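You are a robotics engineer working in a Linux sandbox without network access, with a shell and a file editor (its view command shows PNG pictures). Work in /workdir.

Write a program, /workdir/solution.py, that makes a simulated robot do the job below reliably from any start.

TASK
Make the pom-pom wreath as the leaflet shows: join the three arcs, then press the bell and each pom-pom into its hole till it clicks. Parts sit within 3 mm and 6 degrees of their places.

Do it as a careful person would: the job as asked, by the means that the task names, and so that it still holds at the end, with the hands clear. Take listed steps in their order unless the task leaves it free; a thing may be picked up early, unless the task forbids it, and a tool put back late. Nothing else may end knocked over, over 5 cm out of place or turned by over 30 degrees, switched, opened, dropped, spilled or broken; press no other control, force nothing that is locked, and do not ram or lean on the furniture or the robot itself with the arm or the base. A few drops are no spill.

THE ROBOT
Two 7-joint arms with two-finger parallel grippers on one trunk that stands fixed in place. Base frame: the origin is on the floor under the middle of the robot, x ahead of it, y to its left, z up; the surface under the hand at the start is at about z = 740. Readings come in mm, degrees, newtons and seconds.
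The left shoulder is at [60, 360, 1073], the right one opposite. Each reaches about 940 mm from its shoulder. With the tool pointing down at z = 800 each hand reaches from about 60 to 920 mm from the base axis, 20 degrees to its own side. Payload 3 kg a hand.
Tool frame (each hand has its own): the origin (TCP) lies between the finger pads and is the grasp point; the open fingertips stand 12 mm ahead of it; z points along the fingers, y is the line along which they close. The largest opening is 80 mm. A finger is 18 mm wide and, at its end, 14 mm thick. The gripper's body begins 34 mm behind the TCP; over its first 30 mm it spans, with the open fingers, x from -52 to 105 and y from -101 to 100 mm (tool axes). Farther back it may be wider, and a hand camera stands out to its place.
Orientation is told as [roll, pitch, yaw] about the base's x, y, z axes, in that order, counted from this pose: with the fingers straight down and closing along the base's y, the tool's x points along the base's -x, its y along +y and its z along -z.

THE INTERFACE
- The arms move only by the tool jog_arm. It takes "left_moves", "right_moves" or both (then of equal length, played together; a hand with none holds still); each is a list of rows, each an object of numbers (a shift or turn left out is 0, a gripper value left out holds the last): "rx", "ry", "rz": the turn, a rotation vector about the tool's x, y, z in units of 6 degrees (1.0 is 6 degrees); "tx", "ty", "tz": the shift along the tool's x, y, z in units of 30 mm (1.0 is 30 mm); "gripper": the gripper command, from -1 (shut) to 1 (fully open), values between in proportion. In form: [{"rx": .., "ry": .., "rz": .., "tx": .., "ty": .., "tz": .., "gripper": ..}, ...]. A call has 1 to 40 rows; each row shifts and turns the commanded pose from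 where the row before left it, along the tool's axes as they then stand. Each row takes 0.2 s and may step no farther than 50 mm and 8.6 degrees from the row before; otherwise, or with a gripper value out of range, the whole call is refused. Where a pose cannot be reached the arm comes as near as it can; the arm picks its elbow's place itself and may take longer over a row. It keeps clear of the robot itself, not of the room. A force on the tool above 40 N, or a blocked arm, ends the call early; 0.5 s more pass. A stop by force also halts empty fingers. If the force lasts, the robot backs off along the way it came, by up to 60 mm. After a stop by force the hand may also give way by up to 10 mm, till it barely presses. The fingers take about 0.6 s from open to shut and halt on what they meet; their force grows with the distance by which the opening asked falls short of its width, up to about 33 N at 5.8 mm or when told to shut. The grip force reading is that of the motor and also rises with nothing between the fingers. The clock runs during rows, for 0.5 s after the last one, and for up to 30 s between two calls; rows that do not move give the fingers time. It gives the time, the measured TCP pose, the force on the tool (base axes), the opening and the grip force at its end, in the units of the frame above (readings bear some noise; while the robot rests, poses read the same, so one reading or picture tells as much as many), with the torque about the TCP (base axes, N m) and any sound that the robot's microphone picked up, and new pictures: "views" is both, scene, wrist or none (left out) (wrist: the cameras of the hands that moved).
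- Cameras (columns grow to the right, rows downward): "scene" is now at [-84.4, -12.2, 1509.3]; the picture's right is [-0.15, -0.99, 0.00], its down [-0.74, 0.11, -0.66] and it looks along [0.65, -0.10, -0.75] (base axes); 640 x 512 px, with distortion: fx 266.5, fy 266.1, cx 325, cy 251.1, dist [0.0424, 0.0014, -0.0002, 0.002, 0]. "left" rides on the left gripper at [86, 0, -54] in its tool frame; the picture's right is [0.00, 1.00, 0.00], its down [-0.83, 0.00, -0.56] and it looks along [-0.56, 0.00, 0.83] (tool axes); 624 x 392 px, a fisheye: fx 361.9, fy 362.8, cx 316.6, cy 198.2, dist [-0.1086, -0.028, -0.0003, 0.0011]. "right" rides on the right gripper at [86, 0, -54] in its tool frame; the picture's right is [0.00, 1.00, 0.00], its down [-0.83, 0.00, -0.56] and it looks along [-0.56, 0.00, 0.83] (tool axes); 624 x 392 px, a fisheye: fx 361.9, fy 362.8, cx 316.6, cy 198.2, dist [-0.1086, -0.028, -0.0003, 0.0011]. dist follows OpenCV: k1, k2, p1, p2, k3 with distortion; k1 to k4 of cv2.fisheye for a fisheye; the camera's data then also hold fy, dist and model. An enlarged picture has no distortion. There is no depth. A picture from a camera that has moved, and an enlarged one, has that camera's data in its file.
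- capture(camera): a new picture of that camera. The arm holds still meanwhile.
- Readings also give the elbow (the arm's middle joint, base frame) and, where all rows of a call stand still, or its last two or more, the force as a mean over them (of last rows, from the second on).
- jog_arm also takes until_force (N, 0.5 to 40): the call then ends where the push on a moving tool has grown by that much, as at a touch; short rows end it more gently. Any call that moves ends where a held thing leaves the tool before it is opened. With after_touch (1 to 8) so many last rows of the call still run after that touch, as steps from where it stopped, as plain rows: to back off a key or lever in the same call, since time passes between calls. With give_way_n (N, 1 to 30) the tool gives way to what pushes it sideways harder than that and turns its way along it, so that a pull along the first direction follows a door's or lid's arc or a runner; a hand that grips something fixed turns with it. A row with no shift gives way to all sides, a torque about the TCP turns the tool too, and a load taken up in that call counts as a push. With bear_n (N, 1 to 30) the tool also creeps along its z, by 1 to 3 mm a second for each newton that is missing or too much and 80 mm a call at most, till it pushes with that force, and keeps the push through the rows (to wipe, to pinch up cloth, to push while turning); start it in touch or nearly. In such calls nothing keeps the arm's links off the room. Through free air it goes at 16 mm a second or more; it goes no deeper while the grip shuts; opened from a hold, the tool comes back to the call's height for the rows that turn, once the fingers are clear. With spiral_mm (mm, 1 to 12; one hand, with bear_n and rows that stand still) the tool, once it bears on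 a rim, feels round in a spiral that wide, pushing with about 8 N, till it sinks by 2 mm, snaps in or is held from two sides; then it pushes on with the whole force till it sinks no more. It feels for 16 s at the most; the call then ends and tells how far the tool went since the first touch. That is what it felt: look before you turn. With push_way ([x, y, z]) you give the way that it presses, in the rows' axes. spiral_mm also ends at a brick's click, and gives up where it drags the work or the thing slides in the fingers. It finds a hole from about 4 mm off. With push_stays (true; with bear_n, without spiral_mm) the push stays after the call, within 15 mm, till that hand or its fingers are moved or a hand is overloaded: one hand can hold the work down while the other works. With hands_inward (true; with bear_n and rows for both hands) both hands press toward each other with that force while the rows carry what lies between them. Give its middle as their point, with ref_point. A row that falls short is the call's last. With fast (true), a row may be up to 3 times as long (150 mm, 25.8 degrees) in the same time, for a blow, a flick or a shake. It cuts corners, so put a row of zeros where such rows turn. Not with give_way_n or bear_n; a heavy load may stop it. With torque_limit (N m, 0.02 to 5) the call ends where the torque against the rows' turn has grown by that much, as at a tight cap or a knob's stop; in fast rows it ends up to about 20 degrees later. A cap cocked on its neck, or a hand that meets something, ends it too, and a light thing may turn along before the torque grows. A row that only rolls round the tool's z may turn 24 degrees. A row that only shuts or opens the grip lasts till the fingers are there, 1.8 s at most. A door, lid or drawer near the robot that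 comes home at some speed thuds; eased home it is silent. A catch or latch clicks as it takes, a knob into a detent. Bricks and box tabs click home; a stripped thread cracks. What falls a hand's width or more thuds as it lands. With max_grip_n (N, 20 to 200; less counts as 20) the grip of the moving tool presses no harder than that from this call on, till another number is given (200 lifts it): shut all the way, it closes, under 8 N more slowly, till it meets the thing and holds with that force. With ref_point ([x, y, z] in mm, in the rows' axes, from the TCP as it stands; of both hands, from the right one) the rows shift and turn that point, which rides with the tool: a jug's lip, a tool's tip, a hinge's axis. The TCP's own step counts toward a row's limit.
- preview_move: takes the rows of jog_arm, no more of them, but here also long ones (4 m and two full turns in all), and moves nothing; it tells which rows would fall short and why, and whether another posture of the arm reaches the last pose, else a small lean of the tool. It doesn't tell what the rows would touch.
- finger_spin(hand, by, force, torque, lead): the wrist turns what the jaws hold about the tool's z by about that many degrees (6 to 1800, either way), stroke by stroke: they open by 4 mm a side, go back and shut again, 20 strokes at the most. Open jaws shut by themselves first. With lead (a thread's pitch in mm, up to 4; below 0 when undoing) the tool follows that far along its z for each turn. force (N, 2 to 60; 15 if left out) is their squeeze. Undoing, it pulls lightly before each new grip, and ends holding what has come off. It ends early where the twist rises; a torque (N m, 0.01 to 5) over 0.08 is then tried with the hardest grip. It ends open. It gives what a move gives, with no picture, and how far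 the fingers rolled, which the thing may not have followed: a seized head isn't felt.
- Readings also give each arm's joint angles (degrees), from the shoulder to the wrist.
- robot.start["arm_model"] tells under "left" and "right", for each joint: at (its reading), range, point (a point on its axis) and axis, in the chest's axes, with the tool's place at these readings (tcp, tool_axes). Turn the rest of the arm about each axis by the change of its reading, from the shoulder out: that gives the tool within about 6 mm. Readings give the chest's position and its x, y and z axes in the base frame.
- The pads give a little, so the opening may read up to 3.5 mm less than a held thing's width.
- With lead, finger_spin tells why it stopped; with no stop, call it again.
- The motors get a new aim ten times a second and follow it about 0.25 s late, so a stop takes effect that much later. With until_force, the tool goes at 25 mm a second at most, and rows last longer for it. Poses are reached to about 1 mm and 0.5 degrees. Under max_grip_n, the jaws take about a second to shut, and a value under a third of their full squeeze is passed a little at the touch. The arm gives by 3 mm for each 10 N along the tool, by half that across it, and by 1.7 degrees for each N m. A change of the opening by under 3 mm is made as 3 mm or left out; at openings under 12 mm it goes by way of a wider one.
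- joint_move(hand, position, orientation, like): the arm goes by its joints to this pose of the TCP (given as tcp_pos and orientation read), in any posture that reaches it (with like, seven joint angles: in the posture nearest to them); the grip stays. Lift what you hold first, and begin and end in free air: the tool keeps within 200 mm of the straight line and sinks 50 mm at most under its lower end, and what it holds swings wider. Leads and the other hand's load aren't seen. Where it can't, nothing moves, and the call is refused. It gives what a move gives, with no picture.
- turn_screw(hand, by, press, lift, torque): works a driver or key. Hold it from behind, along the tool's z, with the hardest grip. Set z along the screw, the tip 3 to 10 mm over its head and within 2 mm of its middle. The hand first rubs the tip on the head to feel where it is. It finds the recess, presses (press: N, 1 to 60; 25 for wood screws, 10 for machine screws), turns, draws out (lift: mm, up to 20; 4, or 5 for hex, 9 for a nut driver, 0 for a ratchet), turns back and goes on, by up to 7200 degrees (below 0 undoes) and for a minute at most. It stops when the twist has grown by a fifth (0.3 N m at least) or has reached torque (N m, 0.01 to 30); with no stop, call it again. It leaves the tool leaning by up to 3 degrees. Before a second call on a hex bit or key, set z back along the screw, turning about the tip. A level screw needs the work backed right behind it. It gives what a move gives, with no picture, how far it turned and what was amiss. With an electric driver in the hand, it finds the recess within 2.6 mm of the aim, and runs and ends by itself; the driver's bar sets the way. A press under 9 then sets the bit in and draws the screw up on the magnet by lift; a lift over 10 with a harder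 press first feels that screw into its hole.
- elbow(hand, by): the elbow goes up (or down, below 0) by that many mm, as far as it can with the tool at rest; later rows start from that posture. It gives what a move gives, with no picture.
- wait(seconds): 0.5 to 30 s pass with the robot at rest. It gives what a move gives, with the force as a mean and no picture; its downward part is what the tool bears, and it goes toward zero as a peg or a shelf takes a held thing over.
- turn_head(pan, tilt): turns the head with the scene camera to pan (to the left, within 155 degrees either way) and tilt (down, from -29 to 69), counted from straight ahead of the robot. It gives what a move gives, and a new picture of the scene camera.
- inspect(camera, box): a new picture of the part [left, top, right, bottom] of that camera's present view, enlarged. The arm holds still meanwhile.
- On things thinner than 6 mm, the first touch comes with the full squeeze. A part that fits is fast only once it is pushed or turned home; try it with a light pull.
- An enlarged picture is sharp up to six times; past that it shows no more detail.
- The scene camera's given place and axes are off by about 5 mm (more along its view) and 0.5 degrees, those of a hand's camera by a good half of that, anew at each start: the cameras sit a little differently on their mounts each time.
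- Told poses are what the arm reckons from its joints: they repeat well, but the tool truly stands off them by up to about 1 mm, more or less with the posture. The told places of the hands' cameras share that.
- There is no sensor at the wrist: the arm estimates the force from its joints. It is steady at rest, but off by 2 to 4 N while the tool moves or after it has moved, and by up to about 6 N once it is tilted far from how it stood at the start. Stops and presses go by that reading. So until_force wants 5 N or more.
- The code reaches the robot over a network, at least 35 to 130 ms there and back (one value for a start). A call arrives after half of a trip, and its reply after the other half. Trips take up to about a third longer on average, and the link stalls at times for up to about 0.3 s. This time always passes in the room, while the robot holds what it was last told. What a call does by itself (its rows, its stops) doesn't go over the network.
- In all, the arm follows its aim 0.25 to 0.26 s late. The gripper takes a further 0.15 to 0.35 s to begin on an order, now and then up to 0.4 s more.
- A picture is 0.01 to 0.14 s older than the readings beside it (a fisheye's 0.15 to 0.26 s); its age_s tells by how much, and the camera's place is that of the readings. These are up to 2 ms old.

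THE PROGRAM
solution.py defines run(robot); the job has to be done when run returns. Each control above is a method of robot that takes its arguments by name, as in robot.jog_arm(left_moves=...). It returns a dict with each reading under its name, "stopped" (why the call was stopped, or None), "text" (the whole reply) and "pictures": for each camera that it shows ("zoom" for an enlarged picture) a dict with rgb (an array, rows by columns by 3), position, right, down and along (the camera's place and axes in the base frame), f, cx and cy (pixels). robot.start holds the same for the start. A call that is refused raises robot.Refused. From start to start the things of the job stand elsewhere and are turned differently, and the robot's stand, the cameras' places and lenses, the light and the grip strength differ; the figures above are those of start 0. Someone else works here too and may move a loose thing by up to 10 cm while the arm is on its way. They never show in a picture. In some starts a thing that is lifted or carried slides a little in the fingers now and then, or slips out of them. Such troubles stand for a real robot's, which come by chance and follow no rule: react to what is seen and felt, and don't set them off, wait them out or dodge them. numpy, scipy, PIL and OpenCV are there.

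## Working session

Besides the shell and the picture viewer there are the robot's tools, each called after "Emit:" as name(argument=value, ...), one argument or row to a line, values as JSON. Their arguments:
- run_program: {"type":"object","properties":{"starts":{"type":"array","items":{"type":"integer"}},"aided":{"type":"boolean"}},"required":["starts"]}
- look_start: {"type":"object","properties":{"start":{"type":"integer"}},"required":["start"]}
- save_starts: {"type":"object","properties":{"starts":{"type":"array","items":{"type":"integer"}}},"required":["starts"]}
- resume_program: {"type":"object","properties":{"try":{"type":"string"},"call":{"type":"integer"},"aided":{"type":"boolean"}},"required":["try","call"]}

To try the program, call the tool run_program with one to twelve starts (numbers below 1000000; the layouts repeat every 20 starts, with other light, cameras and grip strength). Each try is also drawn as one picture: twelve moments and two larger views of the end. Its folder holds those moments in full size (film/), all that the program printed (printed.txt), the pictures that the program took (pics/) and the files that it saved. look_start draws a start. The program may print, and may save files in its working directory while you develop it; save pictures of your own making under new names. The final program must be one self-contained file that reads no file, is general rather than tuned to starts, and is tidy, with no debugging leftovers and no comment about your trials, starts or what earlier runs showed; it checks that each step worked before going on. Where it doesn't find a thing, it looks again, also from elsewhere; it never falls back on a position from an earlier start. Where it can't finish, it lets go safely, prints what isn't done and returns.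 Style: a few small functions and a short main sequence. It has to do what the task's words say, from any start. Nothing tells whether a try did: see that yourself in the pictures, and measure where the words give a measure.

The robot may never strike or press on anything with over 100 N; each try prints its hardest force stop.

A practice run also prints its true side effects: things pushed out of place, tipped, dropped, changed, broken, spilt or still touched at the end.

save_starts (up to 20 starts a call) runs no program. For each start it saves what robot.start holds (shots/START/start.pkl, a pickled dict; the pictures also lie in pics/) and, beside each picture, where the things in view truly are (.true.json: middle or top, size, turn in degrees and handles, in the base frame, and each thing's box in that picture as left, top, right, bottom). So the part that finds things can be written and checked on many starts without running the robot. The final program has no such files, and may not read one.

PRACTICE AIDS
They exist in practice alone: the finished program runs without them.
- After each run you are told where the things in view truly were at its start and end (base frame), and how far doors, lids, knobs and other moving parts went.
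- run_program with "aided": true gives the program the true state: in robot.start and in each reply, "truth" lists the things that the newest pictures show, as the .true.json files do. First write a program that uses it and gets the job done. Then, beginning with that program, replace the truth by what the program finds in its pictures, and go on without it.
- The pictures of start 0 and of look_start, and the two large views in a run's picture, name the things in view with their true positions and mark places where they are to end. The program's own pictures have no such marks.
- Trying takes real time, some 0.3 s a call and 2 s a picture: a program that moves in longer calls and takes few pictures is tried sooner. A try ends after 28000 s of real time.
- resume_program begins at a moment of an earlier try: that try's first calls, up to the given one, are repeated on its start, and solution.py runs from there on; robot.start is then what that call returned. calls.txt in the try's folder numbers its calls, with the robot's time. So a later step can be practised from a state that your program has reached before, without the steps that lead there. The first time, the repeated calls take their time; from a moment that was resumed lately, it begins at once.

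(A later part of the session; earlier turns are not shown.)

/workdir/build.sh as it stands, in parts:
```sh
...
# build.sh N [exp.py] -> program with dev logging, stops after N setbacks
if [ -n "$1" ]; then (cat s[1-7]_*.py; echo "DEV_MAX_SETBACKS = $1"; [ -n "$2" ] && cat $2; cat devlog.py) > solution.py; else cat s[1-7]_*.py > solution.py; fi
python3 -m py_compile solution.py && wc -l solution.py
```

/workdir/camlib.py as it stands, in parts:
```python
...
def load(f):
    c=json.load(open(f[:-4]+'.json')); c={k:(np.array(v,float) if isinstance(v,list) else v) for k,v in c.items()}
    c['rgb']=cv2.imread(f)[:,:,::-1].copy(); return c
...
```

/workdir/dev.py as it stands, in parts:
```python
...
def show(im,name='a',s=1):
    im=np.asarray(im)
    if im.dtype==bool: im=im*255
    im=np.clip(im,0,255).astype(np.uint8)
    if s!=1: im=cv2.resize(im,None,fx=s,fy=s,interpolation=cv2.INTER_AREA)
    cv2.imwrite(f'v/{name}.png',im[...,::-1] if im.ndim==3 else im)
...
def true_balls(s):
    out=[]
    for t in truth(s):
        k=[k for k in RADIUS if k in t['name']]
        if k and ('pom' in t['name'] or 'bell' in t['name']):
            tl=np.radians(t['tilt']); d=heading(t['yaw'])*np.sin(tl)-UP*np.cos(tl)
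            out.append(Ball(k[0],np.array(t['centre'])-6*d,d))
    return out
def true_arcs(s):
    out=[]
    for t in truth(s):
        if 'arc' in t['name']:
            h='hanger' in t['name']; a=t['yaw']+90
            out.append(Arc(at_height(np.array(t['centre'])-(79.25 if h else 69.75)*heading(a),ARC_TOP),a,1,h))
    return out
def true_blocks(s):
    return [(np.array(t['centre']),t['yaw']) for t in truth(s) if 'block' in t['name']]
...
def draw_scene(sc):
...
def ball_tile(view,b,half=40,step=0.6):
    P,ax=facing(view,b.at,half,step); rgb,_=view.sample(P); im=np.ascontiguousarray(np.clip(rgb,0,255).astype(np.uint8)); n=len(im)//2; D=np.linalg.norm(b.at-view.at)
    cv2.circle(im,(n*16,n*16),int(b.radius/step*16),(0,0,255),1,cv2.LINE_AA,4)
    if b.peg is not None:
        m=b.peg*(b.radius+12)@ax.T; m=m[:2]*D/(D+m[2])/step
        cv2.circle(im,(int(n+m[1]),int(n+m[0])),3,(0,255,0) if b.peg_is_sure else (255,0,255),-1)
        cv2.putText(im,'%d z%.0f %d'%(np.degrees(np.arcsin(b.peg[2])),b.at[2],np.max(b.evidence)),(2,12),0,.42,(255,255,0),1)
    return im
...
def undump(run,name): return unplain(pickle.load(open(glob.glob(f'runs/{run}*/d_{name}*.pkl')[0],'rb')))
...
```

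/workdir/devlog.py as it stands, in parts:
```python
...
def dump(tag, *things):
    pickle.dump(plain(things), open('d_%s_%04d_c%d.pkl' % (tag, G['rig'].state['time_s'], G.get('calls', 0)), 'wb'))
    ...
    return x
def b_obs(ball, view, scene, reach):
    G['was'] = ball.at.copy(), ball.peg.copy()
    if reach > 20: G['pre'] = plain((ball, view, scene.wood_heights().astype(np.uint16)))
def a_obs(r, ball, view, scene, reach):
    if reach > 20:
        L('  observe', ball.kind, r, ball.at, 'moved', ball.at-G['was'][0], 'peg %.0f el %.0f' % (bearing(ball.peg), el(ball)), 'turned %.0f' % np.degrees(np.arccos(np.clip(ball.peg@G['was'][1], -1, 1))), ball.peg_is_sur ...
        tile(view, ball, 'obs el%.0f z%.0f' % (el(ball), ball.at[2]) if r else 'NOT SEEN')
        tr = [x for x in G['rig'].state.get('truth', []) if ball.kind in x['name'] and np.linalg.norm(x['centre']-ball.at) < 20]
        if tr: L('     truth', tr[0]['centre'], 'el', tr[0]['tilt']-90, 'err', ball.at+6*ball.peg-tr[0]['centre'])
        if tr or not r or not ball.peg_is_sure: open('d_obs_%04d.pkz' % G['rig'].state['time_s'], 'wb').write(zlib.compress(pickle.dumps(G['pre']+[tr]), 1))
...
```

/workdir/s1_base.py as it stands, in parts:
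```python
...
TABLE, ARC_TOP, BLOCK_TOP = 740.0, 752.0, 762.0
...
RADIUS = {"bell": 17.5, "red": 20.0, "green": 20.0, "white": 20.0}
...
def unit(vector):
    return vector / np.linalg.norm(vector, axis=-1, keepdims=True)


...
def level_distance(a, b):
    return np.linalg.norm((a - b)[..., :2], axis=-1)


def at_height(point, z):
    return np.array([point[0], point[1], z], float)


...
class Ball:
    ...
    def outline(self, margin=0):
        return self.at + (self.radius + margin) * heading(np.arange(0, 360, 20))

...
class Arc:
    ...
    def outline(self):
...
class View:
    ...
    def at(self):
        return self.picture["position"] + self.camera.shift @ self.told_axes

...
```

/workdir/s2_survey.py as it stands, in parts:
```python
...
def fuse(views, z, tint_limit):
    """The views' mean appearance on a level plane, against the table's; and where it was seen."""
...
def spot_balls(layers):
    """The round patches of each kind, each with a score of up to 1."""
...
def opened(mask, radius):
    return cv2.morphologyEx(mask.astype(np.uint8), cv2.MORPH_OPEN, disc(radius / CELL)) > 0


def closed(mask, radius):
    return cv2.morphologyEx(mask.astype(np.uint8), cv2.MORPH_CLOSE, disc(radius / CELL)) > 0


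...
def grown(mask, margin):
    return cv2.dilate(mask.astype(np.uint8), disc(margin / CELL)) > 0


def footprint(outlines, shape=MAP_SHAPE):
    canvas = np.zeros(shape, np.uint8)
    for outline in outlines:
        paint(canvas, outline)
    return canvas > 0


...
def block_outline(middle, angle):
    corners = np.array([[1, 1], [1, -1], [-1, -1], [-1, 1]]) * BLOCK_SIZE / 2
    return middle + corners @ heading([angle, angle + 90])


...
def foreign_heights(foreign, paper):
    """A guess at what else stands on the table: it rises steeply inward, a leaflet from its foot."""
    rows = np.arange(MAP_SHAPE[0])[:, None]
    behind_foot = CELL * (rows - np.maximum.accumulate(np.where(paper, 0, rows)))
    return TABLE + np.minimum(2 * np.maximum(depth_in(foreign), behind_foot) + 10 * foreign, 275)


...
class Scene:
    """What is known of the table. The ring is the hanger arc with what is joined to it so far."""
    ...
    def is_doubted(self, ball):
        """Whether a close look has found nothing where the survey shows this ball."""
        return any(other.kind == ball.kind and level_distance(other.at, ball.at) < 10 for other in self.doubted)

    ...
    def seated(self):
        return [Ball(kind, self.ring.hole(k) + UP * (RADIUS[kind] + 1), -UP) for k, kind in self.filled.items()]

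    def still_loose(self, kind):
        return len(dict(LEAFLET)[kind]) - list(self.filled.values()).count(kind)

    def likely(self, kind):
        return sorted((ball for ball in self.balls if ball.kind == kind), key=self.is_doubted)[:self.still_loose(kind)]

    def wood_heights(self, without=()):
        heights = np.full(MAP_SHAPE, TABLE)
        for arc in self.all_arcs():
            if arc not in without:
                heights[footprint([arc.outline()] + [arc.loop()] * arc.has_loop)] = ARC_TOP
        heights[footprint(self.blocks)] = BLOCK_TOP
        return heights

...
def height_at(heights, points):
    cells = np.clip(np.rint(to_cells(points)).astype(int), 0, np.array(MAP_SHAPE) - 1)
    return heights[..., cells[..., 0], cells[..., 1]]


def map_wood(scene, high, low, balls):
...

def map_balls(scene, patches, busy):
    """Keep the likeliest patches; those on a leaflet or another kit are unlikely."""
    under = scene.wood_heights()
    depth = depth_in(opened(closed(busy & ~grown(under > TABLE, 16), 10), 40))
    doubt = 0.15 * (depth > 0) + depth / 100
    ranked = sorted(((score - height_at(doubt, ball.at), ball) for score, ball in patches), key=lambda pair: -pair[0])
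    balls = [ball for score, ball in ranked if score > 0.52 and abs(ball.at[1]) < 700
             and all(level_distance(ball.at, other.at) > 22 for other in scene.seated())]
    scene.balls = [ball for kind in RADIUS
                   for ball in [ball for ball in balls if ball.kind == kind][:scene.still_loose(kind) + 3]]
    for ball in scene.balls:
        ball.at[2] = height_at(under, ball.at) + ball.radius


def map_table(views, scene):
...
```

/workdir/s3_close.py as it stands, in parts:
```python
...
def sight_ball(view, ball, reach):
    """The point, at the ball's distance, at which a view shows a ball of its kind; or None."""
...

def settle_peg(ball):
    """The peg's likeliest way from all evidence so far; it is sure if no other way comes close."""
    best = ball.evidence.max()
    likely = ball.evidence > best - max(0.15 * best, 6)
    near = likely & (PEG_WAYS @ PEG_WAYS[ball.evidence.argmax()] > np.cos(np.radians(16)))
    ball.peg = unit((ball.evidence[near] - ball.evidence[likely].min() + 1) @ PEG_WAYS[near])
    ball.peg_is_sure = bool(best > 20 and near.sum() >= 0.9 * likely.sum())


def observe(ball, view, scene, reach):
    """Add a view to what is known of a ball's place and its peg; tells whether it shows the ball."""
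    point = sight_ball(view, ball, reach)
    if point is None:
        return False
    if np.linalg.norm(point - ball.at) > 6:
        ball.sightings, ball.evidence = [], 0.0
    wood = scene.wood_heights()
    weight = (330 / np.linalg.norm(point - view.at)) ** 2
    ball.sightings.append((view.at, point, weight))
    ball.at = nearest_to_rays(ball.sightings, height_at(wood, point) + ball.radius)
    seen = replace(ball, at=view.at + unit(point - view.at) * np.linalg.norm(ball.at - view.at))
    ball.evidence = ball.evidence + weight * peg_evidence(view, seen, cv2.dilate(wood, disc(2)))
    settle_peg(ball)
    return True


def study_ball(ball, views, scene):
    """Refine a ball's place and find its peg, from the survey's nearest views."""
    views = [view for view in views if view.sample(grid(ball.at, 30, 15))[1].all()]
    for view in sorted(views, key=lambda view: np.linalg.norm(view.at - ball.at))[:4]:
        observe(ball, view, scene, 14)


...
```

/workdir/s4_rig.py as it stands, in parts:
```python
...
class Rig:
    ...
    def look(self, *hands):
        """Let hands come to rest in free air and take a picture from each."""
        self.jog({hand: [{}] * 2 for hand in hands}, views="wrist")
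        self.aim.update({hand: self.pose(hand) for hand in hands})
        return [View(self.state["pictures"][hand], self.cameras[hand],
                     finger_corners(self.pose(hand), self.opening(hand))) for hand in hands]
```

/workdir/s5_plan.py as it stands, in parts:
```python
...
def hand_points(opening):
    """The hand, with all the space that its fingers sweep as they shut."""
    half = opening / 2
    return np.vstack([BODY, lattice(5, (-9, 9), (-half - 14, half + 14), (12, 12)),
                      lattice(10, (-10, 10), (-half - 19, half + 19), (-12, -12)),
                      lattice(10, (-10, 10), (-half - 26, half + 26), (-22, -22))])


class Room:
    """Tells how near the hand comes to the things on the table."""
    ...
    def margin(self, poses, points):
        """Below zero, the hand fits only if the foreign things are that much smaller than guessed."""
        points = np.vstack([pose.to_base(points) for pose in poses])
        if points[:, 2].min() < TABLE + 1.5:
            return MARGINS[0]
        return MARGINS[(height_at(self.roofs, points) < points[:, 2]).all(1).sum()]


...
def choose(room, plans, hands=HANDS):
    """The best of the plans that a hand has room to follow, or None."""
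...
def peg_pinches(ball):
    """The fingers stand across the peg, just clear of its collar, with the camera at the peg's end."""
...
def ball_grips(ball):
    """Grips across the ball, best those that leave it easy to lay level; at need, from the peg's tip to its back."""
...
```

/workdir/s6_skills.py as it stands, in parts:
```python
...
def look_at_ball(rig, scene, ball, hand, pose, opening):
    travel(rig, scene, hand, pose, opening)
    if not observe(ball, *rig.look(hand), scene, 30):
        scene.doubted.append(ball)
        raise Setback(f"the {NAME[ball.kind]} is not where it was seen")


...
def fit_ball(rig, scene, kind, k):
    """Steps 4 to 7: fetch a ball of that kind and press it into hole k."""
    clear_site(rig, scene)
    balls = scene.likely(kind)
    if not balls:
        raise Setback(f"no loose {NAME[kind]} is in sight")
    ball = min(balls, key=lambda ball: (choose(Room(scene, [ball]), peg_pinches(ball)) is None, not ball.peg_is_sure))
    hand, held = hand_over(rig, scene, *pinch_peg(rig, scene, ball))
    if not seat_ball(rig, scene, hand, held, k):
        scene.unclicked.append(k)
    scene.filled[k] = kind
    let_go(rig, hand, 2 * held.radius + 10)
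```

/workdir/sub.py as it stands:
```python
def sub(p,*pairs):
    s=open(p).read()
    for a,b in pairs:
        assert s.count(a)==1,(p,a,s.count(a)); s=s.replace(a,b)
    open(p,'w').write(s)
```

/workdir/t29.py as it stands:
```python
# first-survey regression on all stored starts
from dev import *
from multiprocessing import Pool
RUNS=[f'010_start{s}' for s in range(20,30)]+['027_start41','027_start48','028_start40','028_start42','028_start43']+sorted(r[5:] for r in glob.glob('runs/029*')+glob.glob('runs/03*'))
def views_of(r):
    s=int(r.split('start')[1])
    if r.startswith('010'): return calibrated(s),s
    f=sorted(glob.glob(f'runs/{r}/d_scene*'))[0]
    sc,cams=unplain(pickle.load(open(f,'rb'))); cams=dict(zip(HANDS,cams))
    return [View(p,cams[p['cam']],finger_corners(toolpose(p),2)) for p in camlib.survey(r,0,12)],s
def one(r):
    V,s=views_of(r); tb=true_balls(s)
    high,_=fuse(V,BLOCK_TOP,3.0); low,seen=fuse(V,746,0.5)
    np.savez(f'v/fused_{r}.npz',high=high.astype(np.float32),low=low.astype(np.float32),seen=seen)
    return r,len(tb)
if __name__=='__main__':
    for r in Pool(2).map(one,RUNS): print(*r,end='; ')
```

View /workdir/v/a.png

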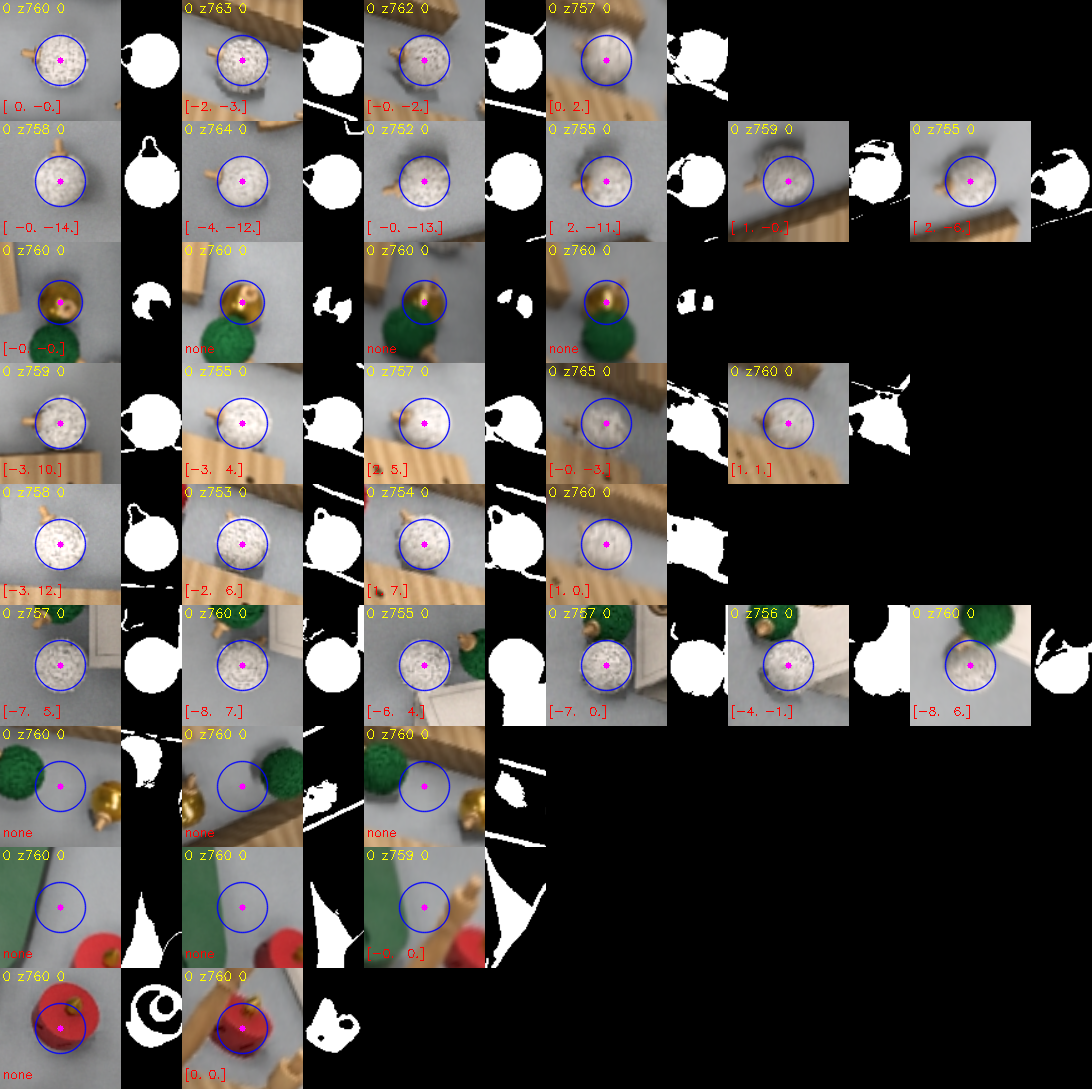

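```bash
cd /workdir && cat > t34.py <<'E'
from dev import *
T=[]
for n in ('0028','0948','0995','1041'):
    sc,c=undump('029_start44','scene_'+n); T.append(cv2.resize(np.ascontiguousarray(draw_scene(sc)),None,fx=.7,fy=.7,interpolation=cv2.INTER_AREA))
s=cv2.imread('runs/029_start44/pics/000_scene.png')[...,::-1]
top=np.vstack([np.hstack(T[:2]),np.hstack(T[2:])]); s=np.pad(s[60:400],((0,0),(0,top.shape[1]-640),(0,0)))
show(np.vstack([top,s]))
E
python3 t34.py
```

```text
(no output)
```

View /workdir/v/a.png

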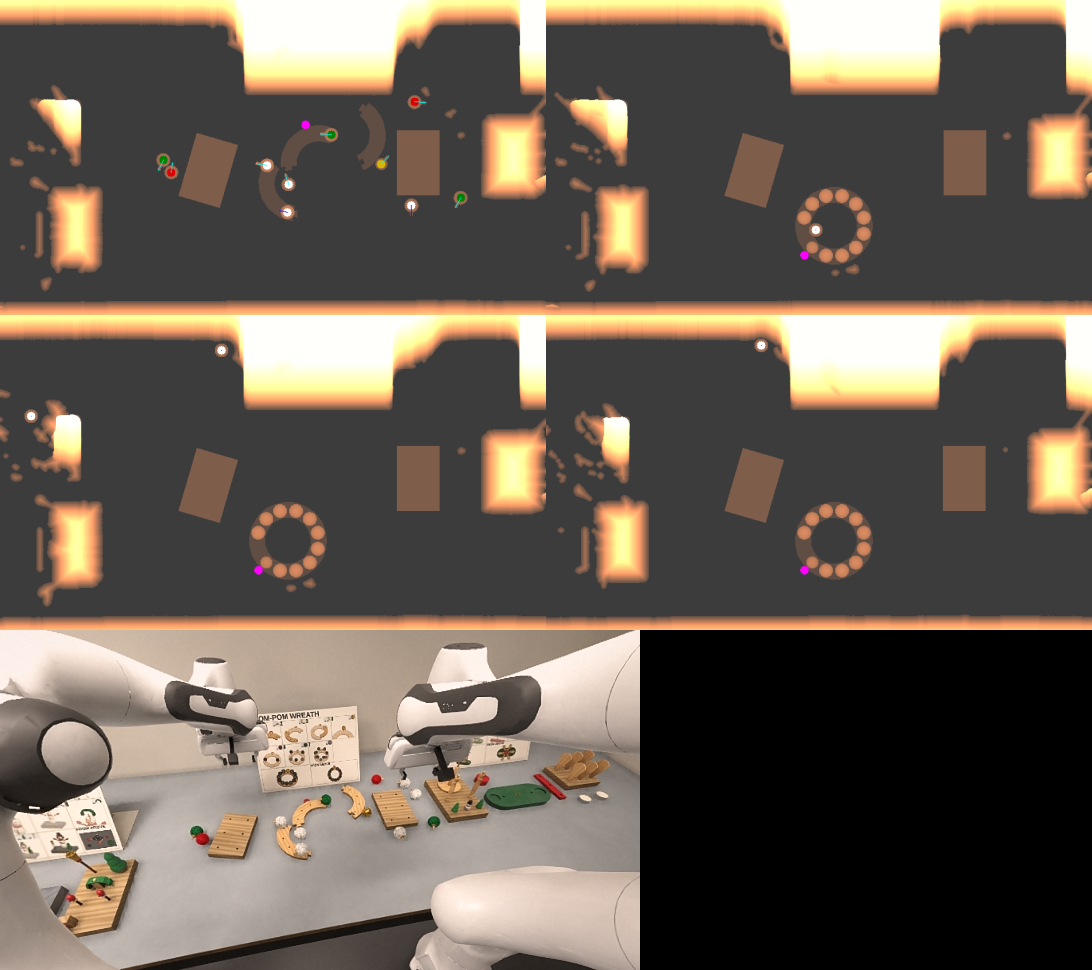

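```bash
cd /workdir && cat > t35.py <<'E'
from dev import *
import dev
from t29 import RUNS
from multiprocessing import Pool
def one(r):
    f=np.load(f'v/fused_{r}.npz'); s=int(r.split('start')[1])
    sc=Scene(); sc.balls=true_balls(s); low,seen,high=f['low'],f['seen'],f['high']
    sc.balls=[b for sco,b in spot_balls(high) if min(level_distance(b.at,t.at) for t in sc.balls)<22]
    sc.arcs=true_arcs(s); sc.blocks=[block_outline(at_height(c,750),y+90) for c,y in true_blocks(s)]
    warm, red, bright, rough = low
    busy = (abs(warm) > 0.09) | (abs(red) > 0.07) | (bright < -0.6) | ~seen
    known = (sc.wood_heights() > TABLE) | footprint(ball.outline(2) for ball in sc.balls)
    out=[]
    for v in (0,1):
        bulky = opened(busy & ~known, 25)
        if v: bulky |= opened(closed((busy | (rough > 0.008)) & ~grown(known, 20), 22), 40) & ~known
        paper = opened(closed(bulky & (warm < 0.3) & (bright > -0.5), 10), 14)
        paper = ndimage.binary_fill_holes(closed(paper, 40))
        sc.fixed = foreign_heights(bulky | opened(busy & ~grown(known, 14), 8), paper)
        im=cv2.resize(np.ascontiguousarray(draw_scene(sc)),None,fx=.34,fy=.34,interpolation=cv2.INTER_AREA); cv2.putText(im,str(s),(2,140),0,.45,(0,255,0),1); out.append(im)
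    return np.hstack(out)
T=Pool(2).map(one,[r for r in RUNS if int(r[-2:]) in (21,22,23,24,25,27,28,29,40,44,45,46,50,51)])
show(np.vstack([np.hstack(T[i:i+2]) for i in range(0,len(T),2)]))
E
python3 t35.py
```

```text
(no output)
```

View /workdir/v/a.png

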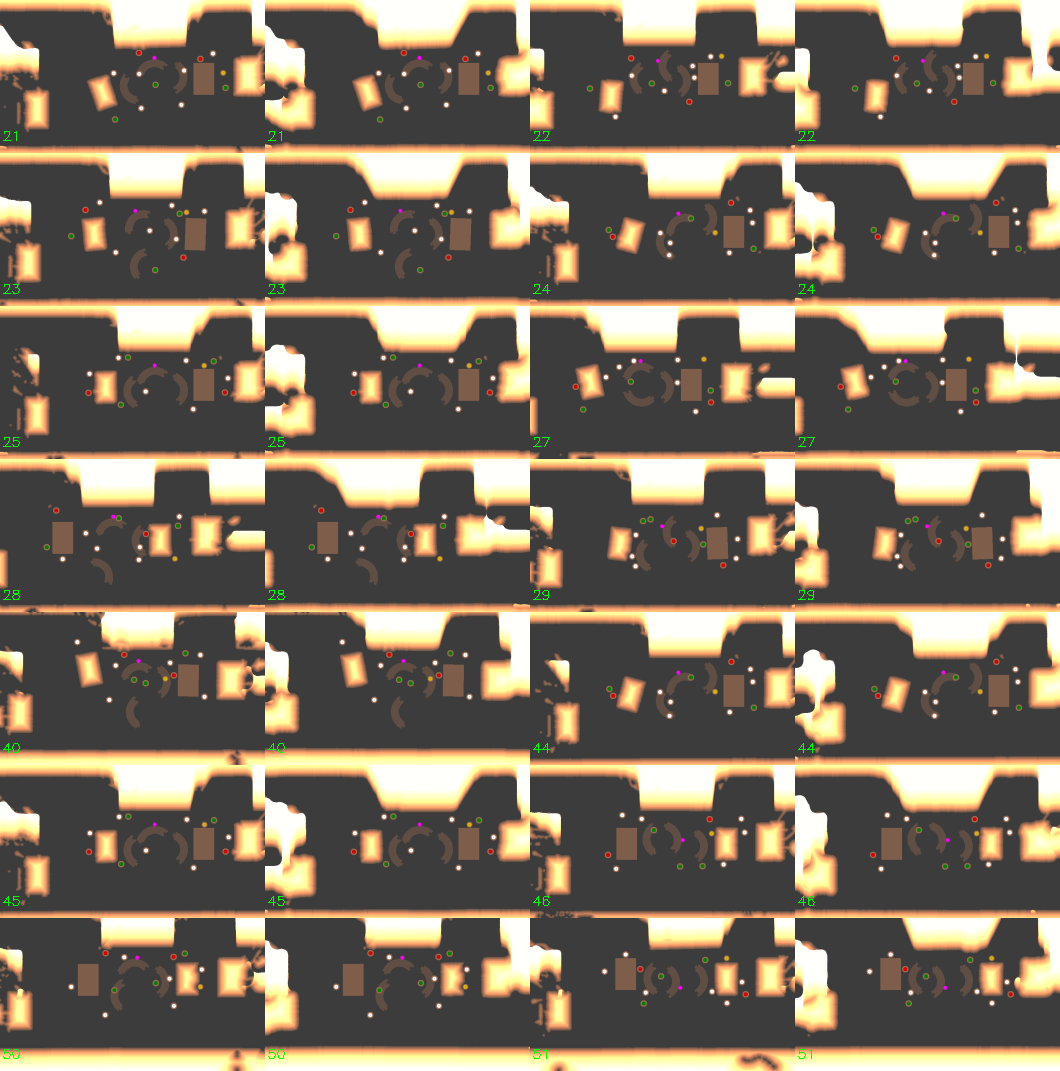

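```bash
cd /workdir && cp -r s?_*.py v/ && python3 - <<'E'
from sub import sub
s=open('s2_survey.py').read()
i=s.index('def map_balls(')
s=s[:i]+'''def map_balls(scene, views, patches, busy):
    """Keep the patches that the single views bear out; near a leaflet or another kit that takes more views."""
    under = scene.wood_heights()
    crowded = opened(closed(busy & ~grown(under > TABLE, 16), 10), 40)

    def trust(ball):
        remote = height_at(crowded, ball.at) or abs(ball.at[1]) > 590 or not 330 < ball.at[0] < 920
        return len(ball.sightings) + ball.peg_is_sure - 2 * remote

    balls = [ball for _, ball in patches if all(level_distance(ball.at, other.at) > 22 for other in scene.seated())]
    for ball in balls:
        ball.at[2] = height_at(under, ball.at) + ball.radius
        study_ball(ball, views, scene)
    balls = sorted((ball for ball in balls if trust(ball) > 0), key=lambda ball: (scene.is_doubted(ball), -trust(ball)))
    scene.balls = [ball for kind in RADIUS
                   for ball in [ball for ball in balls if ball.kind == kind][:scene.still_loose(kind)]]


def map_foreign(scene, coloured, textured, pale):
    """What is neither bare table nor of the kit; a leaflet may show by its print alone."""
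    known = (scene.wood_heights() > TABLE) | footprint(ball.outline(2) for ball in scene.balls + scene.seated())
    bulky = opened(coloured & ~known, 25) | opened(closed((coloured | textured) & ~grown(known, 20), 22), 40) & ~known
    paper = ndimage.binary_fill_holes(closed(opened(closed(bulky & pale, 10), 14), 40))
    scene.fixed = foreign_heights(bulky | opened(coloured & ~grown(known, 14), 8), paper)


def map_table(views, scene):
    """Fill the scene anew from a survey; only the record of what has been assembled is kept."""
    high, _ = fuse(views, BLOCK_TOP, 3.0)
    low, seen = fuse(views, (TABLE + ARC_TOP) / 2, 0.5)
    warm, red, bright, rough = low
    coloured = (abs(warm) > 0.09) | (abs(red) > 0.07) | (bright < -0.6) | ~seen
    patches = list(spot_balls(high))
    map_wood(scene, high, low, [ball for score, ball in patches if score > 0.7])
    map_balls(scene, views, patches, coloured | (rough > 0.01) | (bright > 0.45))
    map_foreign(scene, coloured, rough > 0.008, (warm < 0.3) & (bright > -0.5))
'''
open('s2_survey.py','w').write(s)
sub('s2_survey.py',('''    def likely(self, kind):
        return sorted((ball for ball in self.balls if ball.kind == kind), key=self.is_doubted)[:self.still_loose(kind)]

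''',''))
sub('s3_close.py',('''def observe(ball, view, scene, reach):
    """Add a view to what is known of a ball's place and its peg; tells whether it shows the ball."""
    point = sight_ball(view, ball, reach)
    if point is None:
        return False
    if np.linalg.norm(point - ball.at) > 6:
        ball.sightings, ball.evidence = [], 0.0
    wood''','''def add_sighting(ball, view, point, scene):
    """Add a view, which shows the ball at that point, to what is known of its place and its peg."""
    wood'''),
('''    settle_peg(ball)
    return True
''','''    settle_peg(ball)


def observe(ball, view, scene):
    """Take in a close look at a ball, which may have moved a little; tells whether it shows the ball."""
    point = sight_ball(view, ball, 30)
    if point is None:
        return False
    if np.linalg.norm(point - ball.at) > 6:
        ball.sightings, ball.evidence = [], 0.0
    add_sighting(ball, view, point, scene)
    return True
'''),
('''from the survey's nearest views."""''','''from those of the survey's nearest views that agree."""'''),
('''        observe(ball, view, scene, 14)
''','''        point = sight_ball(view, ball, 14)
        if point is not None and (not ball.sightings or np.linalg.norm(point - ball.at) < 7):
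            add_sighting(ball, view, point, scene)
'''))
sub('s6_skills.py',('''    for ball in scene.balls:
        study_ball(ball, views, scene)
    scene.balls.sort(key=lambda ball: len(ball.sightings) < 2)
''',''),('observe(ball, *rig.look(hand), scene, 30)','observe(ball, *rig.look(hand), scene)'),
('balls = scene.likely(kind)','balls = [ball for ball in scene.balls if ball.kind == kind]'))
sub('devlog.py',('def b_obs(ball, view, scene, reach):','def b_obs(ball, view, scene, reach=30):'),('def a_obs(r, ball, view, scene, reach):','def a_obs(r, ball, view, scene, reach=30):'))
E
cat > t32.py <<'E'
# survey regression: true/false candidates, sightings, reachability
from dev import *
import dev
from t29 import RUNS, views_of
from multiprocessing import Pool
def one(r):
    V,s=views_of(r); tb=true_balls(s); f=np.load(f'v/fused_{r}.npz')
    dev.fuse=lambda views,z,lim: (f['high'],None) if z==BLOCK_TOP else (f['low'],f['seen'])
    sc=Scene(); t0=time.process_time(); map_table(V,sc); t0=time.process_time()-t0; out=[]; how=''
    for i,b in enumerate(sc.balls):
        ok=min(level_distance(t.at,b.at) for t in tb if t.kind==b.kind)<18
        miss=[np.linalg.norm(np.cross(b.at-o,unit(p-o))) for o,p,w in b.sightings]
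        if not ok or len(miss)<2 or max(miss)>4: out.append(f"  {'true ' if ok else 'FALSE'} {i} {b.kind} {b.at.round()} seen {len(miss)} ev {np.max(b.evidence):.0f} {b.peg_is_sure} {np.round(miss,1)}")
        room=Room(sc,[b])
        if choose(room,peg_pinches(b)): how+='p'
        else:
            p=choose(room,ball_grips(b)); how+='X' if p is None else 'g' if room.margin(p.poses,hand_points(p.opening))>0 else 'n'
            if how[-1] in 'Xn': out.append(f'  {how[-1]} {b.kind} {b.at.round()}')
    lost=[(t.kind,t.at[:2].round()) for t in tb if min([99]+[level_distance(t.at,b.at) for b in sc.balls if b.kind==t.kind])>18]
    ae=[min([99]+[level_distance(t.outline(),a.outline()).max() for a in sc.arcs]) for t in true_arcs(s)]
    pickle.dump(sc,open(f'v/sc_{s}.pkl','wb'))
    return '\n'.join([f'{s} {t0:.0f}s sure {sum(b.peg_is_sure for b in sc.balls)} {how} arcs {np.round(ae)} loops {sum(a.has_loop for a in sc.arcs)} blocks {len(sc.blocks)} lost {lost}']+out)
for r in Pool(2).map(one,[r for r in RUNS if len(sys.argv)<2 or r[-2:] in sys.argv[1:]]): print(r)
E
time python3 t32.py > v/t32_new.txt; cat v/t32_new.txt
```

```text
20 19s sure 9 gggppppgpgpg arcs [6. 3. 5.] loops 1 blocks 2 lost []
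21 18s sure 11 ppngpggppgpg arcs [3. 4. 4.] loops 1 blocks 2 lost []
  n red [749. -38. 760.]
22 19s sure 10 ppgggggpgggg arcs [2. 1. 2.] loops 1 blocks 2 lost []
23 19s sure 12 gppgpgppppgg arcs [3. 2. 3.] loops 1 blocks 2 lost []
24 17s sure 12 ggggpppgppgp arcs [2. 3. 1.] loops 1 blocks 2 lost []
25 19s sure 9 gpgpggpgpggg arcs [3. 4. 3.] loops 1 blocks 2 lost []
26 18s sure 11 ggpppgppgpgp arcs [0. 2. 2.] loops 1 blocks 2 lost []
  true  8 white [ 662. -483.  761.] seen 4 ev 118 True [0.4 2.9 1.2 5.7]
27 18s sure 11 ppggpppppggg arcs [2. 4. 3.] loops 1 blocks 2 lost []
28 18s sure 11 ggppggpppgpp arcs [2. 4. 3.] loops 0 blocks 2 lost []
29 18s sure 11 ggpgggpggpgg arcs [1. 3. 0.] loops 1 blocks 2 lost []
41 18s sure 12 ppngpggppgpp arcs [3. 3. 4.] loops 1 blocks 2 lost []
  n red [749. -41. 760.]
48 18s sure 12 ggppgppppppp arcs [3. 2. 5.] loops 0 blocks 2 lost []
40 19s sure 8 gggpppppgpgg arcs [2. 2. 2.] loops 1 blocks 2 lost []
42 19s sure 11 ppggggggpggg arcs [2. 1. 3.] loops 1 blocks 2 lost []
43 19s sure 12 nppggpppppgg arcs [1. 2. 3.] loops 1 blocks 2 lost []
  true  0 bell [ 710. -316.  758.] seen 1 ev 90 True [0.]
  n bell [ 710. -316.  758.]
44 19s sure 10 gggggpgpgpgg arcs [3. 2. 1.] loops 1 blocks 2 lost []
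  true  8 white [ 649. -534.  761.] seen 4 ev 60 True [0.7 2.5 4.6 0.6]
45 20s sure 11 gpgppgpgpggg arcs [3. 2. 5.] loops 1 blocks 2 lost []
46 19s sure 11 gpgppgppgpgp arcs [0. 2. 2.] loops 1 blocks 2 lost []
49 19s sure 11 ggpgggppgggg arcs [1. 3. 0.] loops 1 blocks 2 lost []
50 19s sure 12 gggpggppgpgp arcs [1. 2. 1.] loops 1 blocks 2 lost []
51 17s sure 11 ggggggggpgpg arcs [4. 2. 5.] loops 1 blocks 2 lost []
  true  9 white [ 684. -466.  760.] seen 4 ev 60 True [0.1 0.6 1.  5.8]
real	3m47.160s
user	6m52.103s
sys	0m10.883s
```

```bash
cd /workdir && grep -nE 'survey|SETB|fit_ball [a-z]+ [0-9]|tip NONE|jog (go|park|travel|look|grasp|close|stand|hand|meas|find|lay|fit| )' runs/029_start45/log.txt | cut -c1-220 | head -70; grep -nE -B6 'SETB' runs/029_start50/log.txt | cut -c1-200 | head -40
```

```text
2:  26.5 c13 survey [([562.0, -219.0], 278, 1, False), ([557.0, -58.0], 94, 1, False), ([591.0, -135.0], 16, 1, True)] b708,-426 r546,256 r550,-548 g734,-480 g475,66 g754,24 w452,-361 w739,-319 w556,-80 w659,251 w634,-56
31: 154.8 c71 fit_ball bell 0
45: 219.9 c107 fit_ball red 4
50: 250.0 c123   tip NONE
51: 250.0 c123 SETBACK the peg does not show ['fit_ball']
53: 257.2 c126    jog stand_clear right [ 557.7 -246.3  767.5]  F [-0.8, -1.0, 1.7] w 38.7 ['touch']
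54: 290.5 c143 survey [([410.0, -102.0], 150, 3, True)] r550,-548? r515,-284 g734,-480 g474,66 g754,25 w452,-361 w421,132 w739,-319 w659,251 w634,-566?
55: 290.5 c143 fit_ball red 4
71: 372.0 c180 fit_ball red 8
74: 381.3 c184 SETBACK the red pom-pom is not where it was seen ['fit_ball']
76: 412.8 c199 survey [([410.0, -104.0], 150, 3, True)] r470,-556 g474,66 g733,-479 g754,25 w452,-361 w739,-319 w421,132 w658,250 w634,-564?
77: 412.8 c199 fit_ball red 8
86: 460.8 c215    jog grasp right [ 469.3 -516.2  799.4]  F [-1.9, -0.2, -0.7] w 24.0 ['right hand out of reach, approached as far as the arm can: row 4 (row 4: joint 6 at its end (1 is at the shoulder); short by 6.0 mm 
87: 460.8 c215 SETBACK the right hand fell short ['fit_ball', 'grasp']
90: 500.7 c231 survey [([410.0, -102.0], 151, 3, True)] r452,-510 g734,-480 g475,66 g754,25 w739,-319 w452,-361 w421,132 w659,251 w634,-565
91: 500.7 c231 fit_ball red 8
94: 523.3 c234    jog grasp right [ 423.9 -501.7  828.7]  F [-3.7, 0.2, -0.5] w 24.0 ['right hand out of reach, approached as far as the arm can: row 1 (row 1: joint 6 at its end (1 is at the shoulder); short by 18.0 mm 
95: 523.3 c234 SETBACK the right hand fell short ['fit_ball', 'grasp']
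97: 524.4 c235    jog stand_clear right [ 409.7 -496.9  856.1]  F [-1.5, 0.0, -2.7] w 24.0 ['right hand out of reach, approached as far as the arm can: row 3 (row 3: joint 4 at its end (1 is at the shoulder); short by 6.
99: 560.3 c250 survey [([410.0, -104.0], 150, 3, True)] r452,-510 g474,66 g734,-480 g754,25 w452,-361 w421,132 w739,-319 w659,251 w634,-567?
100: 560.3 c250 fit_ball red 8
116: 641.3 c287 fit_ball green 2
127: 689.1 c314 fit_ball green 6
141: 761.6 c351 fit_ball green 10
157: 823.2 c389 fit_ball white 1
167: 864.0 c414 fit_ball white 3
172: 890.1 c429    jog fit_ball right [507.9 -47.3 892. ]  F [0.3, 0.6, -2.2] w 0.0 ['stopped in row 3 (right hand): the held thing left the tool; the commanded pose is now the measured one']
173: 890.1 c429 SETBACK the arm was stopped: stopped in row 3 (right hand): the held thing left the tool; the commanded pose is now the measured one ['fit_ball']
175: 921.6 c444 survey [([416.0, -104.0], 150, 3, True)] w739,-319 w421,132 w639,49 w634,-564 w330,-83? w754,79? b517,667?
176: 921.6 c444 fit_ball white 3
193: 998.3 c481 fit_ball white 5
209:1057.4 c517 fit_ball white 7
225:1117.8 c553 fit_ball white 9
244:1204.9 c593   tip NONE
245:1204.9 c593 SETBACK the peg does not show ['fit_ball']
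247:1210.1 c596    jog stand_clear left [427.9 104.5 764.8]  F [0.3, 0.9, 1.4] w 37.8 ['touch']
249:1246.0 c613 survey [([416.0, -104.0], 150, 3, True)] w390,144 w755,79? w474,-2?
250:1246.0 c613 fit_ball white 9
253:1262.2 c615 SETBACK the white pom-pom is not where it was seen ['fit_ball', 'lay_ball_aside']
255:1294.4 c630 survey [([416.0, -104.0], 150, 3, True)] w390,144 w755,78?
256:1294.4 c630 fit_ball white 9
272:1376.4 c670 fit_ball white 11
145- 607.3 c332 fit_ball white 1
146- 612.8 c334   observe white True [487.6 160.5 760. ] moved [-0.4 -0.1  1.1] peg 42 el 1 turned 3 True 1010
147- 612.8 c334      truth [493.0, 165.0, 760.0] el 0 err [-1.  -0.5  0.2]
148- 619.3 c338   grasped left [512.8 183.1 762.3] [   0.     0.1 -138. ] err [0.3 0.3 0.3] w 4.6 cost -11
149- 627.3 c341   taker sees [-1.9 -1.2 -9. ]
150- 639.6 c348   tip NONE
151: 639.6 c348 SETBACK the peg does not show ['fit_ball']
```

```bash
cd /workdir && cat > t36.py <<'E'
from dev import *
T=[]
for r,n,m in (('029_start45','tip_025','take_02[34]'),('029_start45','tip_120','take_119'),('029_start50','tip_0639','take_0627')):
    v,b,p=undump(r,n); v2,b2=undump(r,m)
    T.append(np.hstack([ball_tile(v2,b2,50,0.35),ball_tile(v,b,50,0.35),cv2.resize(v.picture['rgb'],(457,287))]))
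show(np.vstack(T))
E
python3 t36.py; sed -n '45,51p;236,245p' runs/029_start45/log.txt | cut -c1-200; grep -h 'taker sees' runs/02[789]*/log.txt | awk '{$1="";$2="";$3="";$4="";print}' | tr -d '[]' | awk '{printf "%s/%s/%s ", $1,$2,$3}'
```

```text
 219.9 c107 fit_ball red 4
 225.1 c109   observe red True [546.8 256.4 759.6] moved [-0.   0.1 -0.2] peg 156 el -1 turned 1 True 939
 225.1 c109      truth [541.0, 261.0, 760.0] el 0 err [ 0.3 -2.2 -0.5]
 231.2 c113   grasped left [516.7 269.2 761. ] [  0.2   0.  -23.8] err [ 0.6 -0.7 -0.6] w 4.5 cost -11
 237.9 c116   taker sees [ 0.3 -0.8 -6.6]
 250.0 c123   tip NONE
 250.0 c123 SETBACK the peg does not show ['fit_ball']
1150.7 c567  aside white [ 559.4 -296.   760.9] el -25 True
1156.3 c569   observe white True [ 559.3 -295.9  760.9] moved [-0.   0.2  0.1] peg 29 el -25 turned 1 True 369
1156.3 c569      truth [565.0, -292.0, 757.0] el -26 err [-0.9 -1.2  1.4]
1163.1 c573   grasped right [ 559.6 -296.5  762.6] [ 0.  11.9 30. ] err [ 0.1 -0.8  0.7] w 37.8 cost -9
1178.7 c579   observe white True [ 555.7 -290.6  760. ] moved [-2.3 -0.6 -0.5] peg 150 el 4 turned 3 True 698
1178.7 c579      truth [550.0, -287.0, 759.0] el 0 err [ 0.6 -0.6  1.4]
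1184.8 c583   grasped right [ 526.9 -273.4  761.8] [  0.   -0.1 -30.3] err [ 0.1  0.4 -0.2] w 4.8 cost -10
1192.8 c586   taker sees [  0.    1.3 -11. ]
1204.9 c593   tip NONE
1204.9 c593 SETBACK the peg does not show ['fit_ball']
0.6/0.1/-0.7 1.1/0.1/-0.9 0.4/-0.1/0.8 0.4/-0.1/0.5 0.7/0.1/-1.1 1./-0.1/0.6 None// -0.4/-0.3/0.4 None// 0.4/-0.1/-1.1 -1.3/-0.4/0.6 None// -1.8/-1.1/4.8 1.3/-0.1/0.4 -1.3/0./0.4 -1./0./0.1 1.2/-0.1/0.5 -0.8/0.1/0.6 -1.3/0.1/1. 3.4/-0.1/-0.9 None// None// None// None// None// 1.7/-0.2/1.5 2./0.6/-4.6 -0./-0./-0.5 2.4/-0.2/1.3 2.5/-0.2/0.7 2.2/-0.1/0.7 1.8/-0./-0.2 1.8/-0./0.1 -0.1/0./0.2 2.8/-0.2/0.9 1.8/-0.1/0.6 0.4/-0./-0.4 0.9/-0.2/1.5 0.3/-0.2/-1.5 0.4/-0.1/0.9 0.1/-0./-0.3 0.2/-0.3/1.9 1.3/-0.2/1.3 -0.2/-0.1/-1. 0.4/-0.2/1.5 1./-0.2/-2.2 0.2/-0.2/1.6 0.5/0./-0.1 1.7/0./-0.1 0.2/-0.1/0.4 0.8/-0.1/0.5 1./-0.1/1. 0.7/0.1/0.5 0.3/-0.1/0.5 1./-0.1/-0.9 0.9/0./-0.3 0.6/0./-0. 1./-0./0.1 1.1/0.1/-0.4 0.6/-0.1/1. 1.2/-0./0.1 0.9/0./0.2 0.8/-0.1/0.5 -0.1/-0.3/2.3 0.6/-0.1/-0.6 0./-0.1/1.1 0.3/0./0.2 0.5/-0.1/0.8 -0.1/-0./0.2 -0.5/0./-0. 2.4/0.1/0.5 -0.2/-0./0.4 0.2/-0.1/0.4 -0.6/-0./0.4 -0.8/-0.3/2.4 1.3/-0.2/-1.2 -0.3/0./-0.1 0.3/-0.8/-6.6 -0.2/-0.1/1. -0.4/-0.2/1.2 -0.5/-0.1/0.5 -0.2/-0./0. 0.8/0./0.2 -0.5/-0./0.4 1.1/0./0.1 -0.6/-0.1/0.6 1./-0.1/-0.7 1.3/-0.1/-0.3 0./1.3/-11. -1.2/-0.1/1. 1.2/-0./0. 1.3/-0.2/1.3 -1.6/0./0. 0.6/-0.1/0.7 1./-0.1/1. -1.6/0.1/0.6 1.2/-0./0.3 -1.1/0.2/1.3 -1.4/0.1/0.8 0.6/-0.2/1.4 0.7/-0.2/1.3 -1.4/-0./-0.4 1.3/-0.1/0.8 1.8/-0./-0.1 1.2/0.1/-1.2 1.3/0./-0.6 1.3/-0./-0.3 -2.1/0.3/1.8 1./0.1/-1.6 0.7/0./-0.6 -0.3/0.1/0.7 -0.7/0.2/1.7 1.4/-0./-0.1 -1.1/0./0.3 1.6/0./-0.5 -0.4/-0.2/1.2 -1.5/0.1/0.7 -0.6/-0.2/1.7 -0.9/0./0.3 -0.5/-0.2/1.6 -0.9/-0.2/1.9 -1.9/-1.2/-9. -0.8/-0.1/0.5 -1.2/-0.2/1.3 -1.6/0./0.3 -2./0.1/0.6 -0.5/-0./0.3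 -1.5/-0.3/2.1 0.6/0.2/-2.2 0.1/-0.1/0.7 -0.2/-0.2/-1.3 0.1/-0.1/0.9 0.1/-0.2/-1.2 0.7/-0./0.2 -0.8/0./0.3 -0.4/-0.1/-0.7 0.4/-0./0.3 1./-0./0.3 0.8/0.1/1. 0.2/0./-0. 
```

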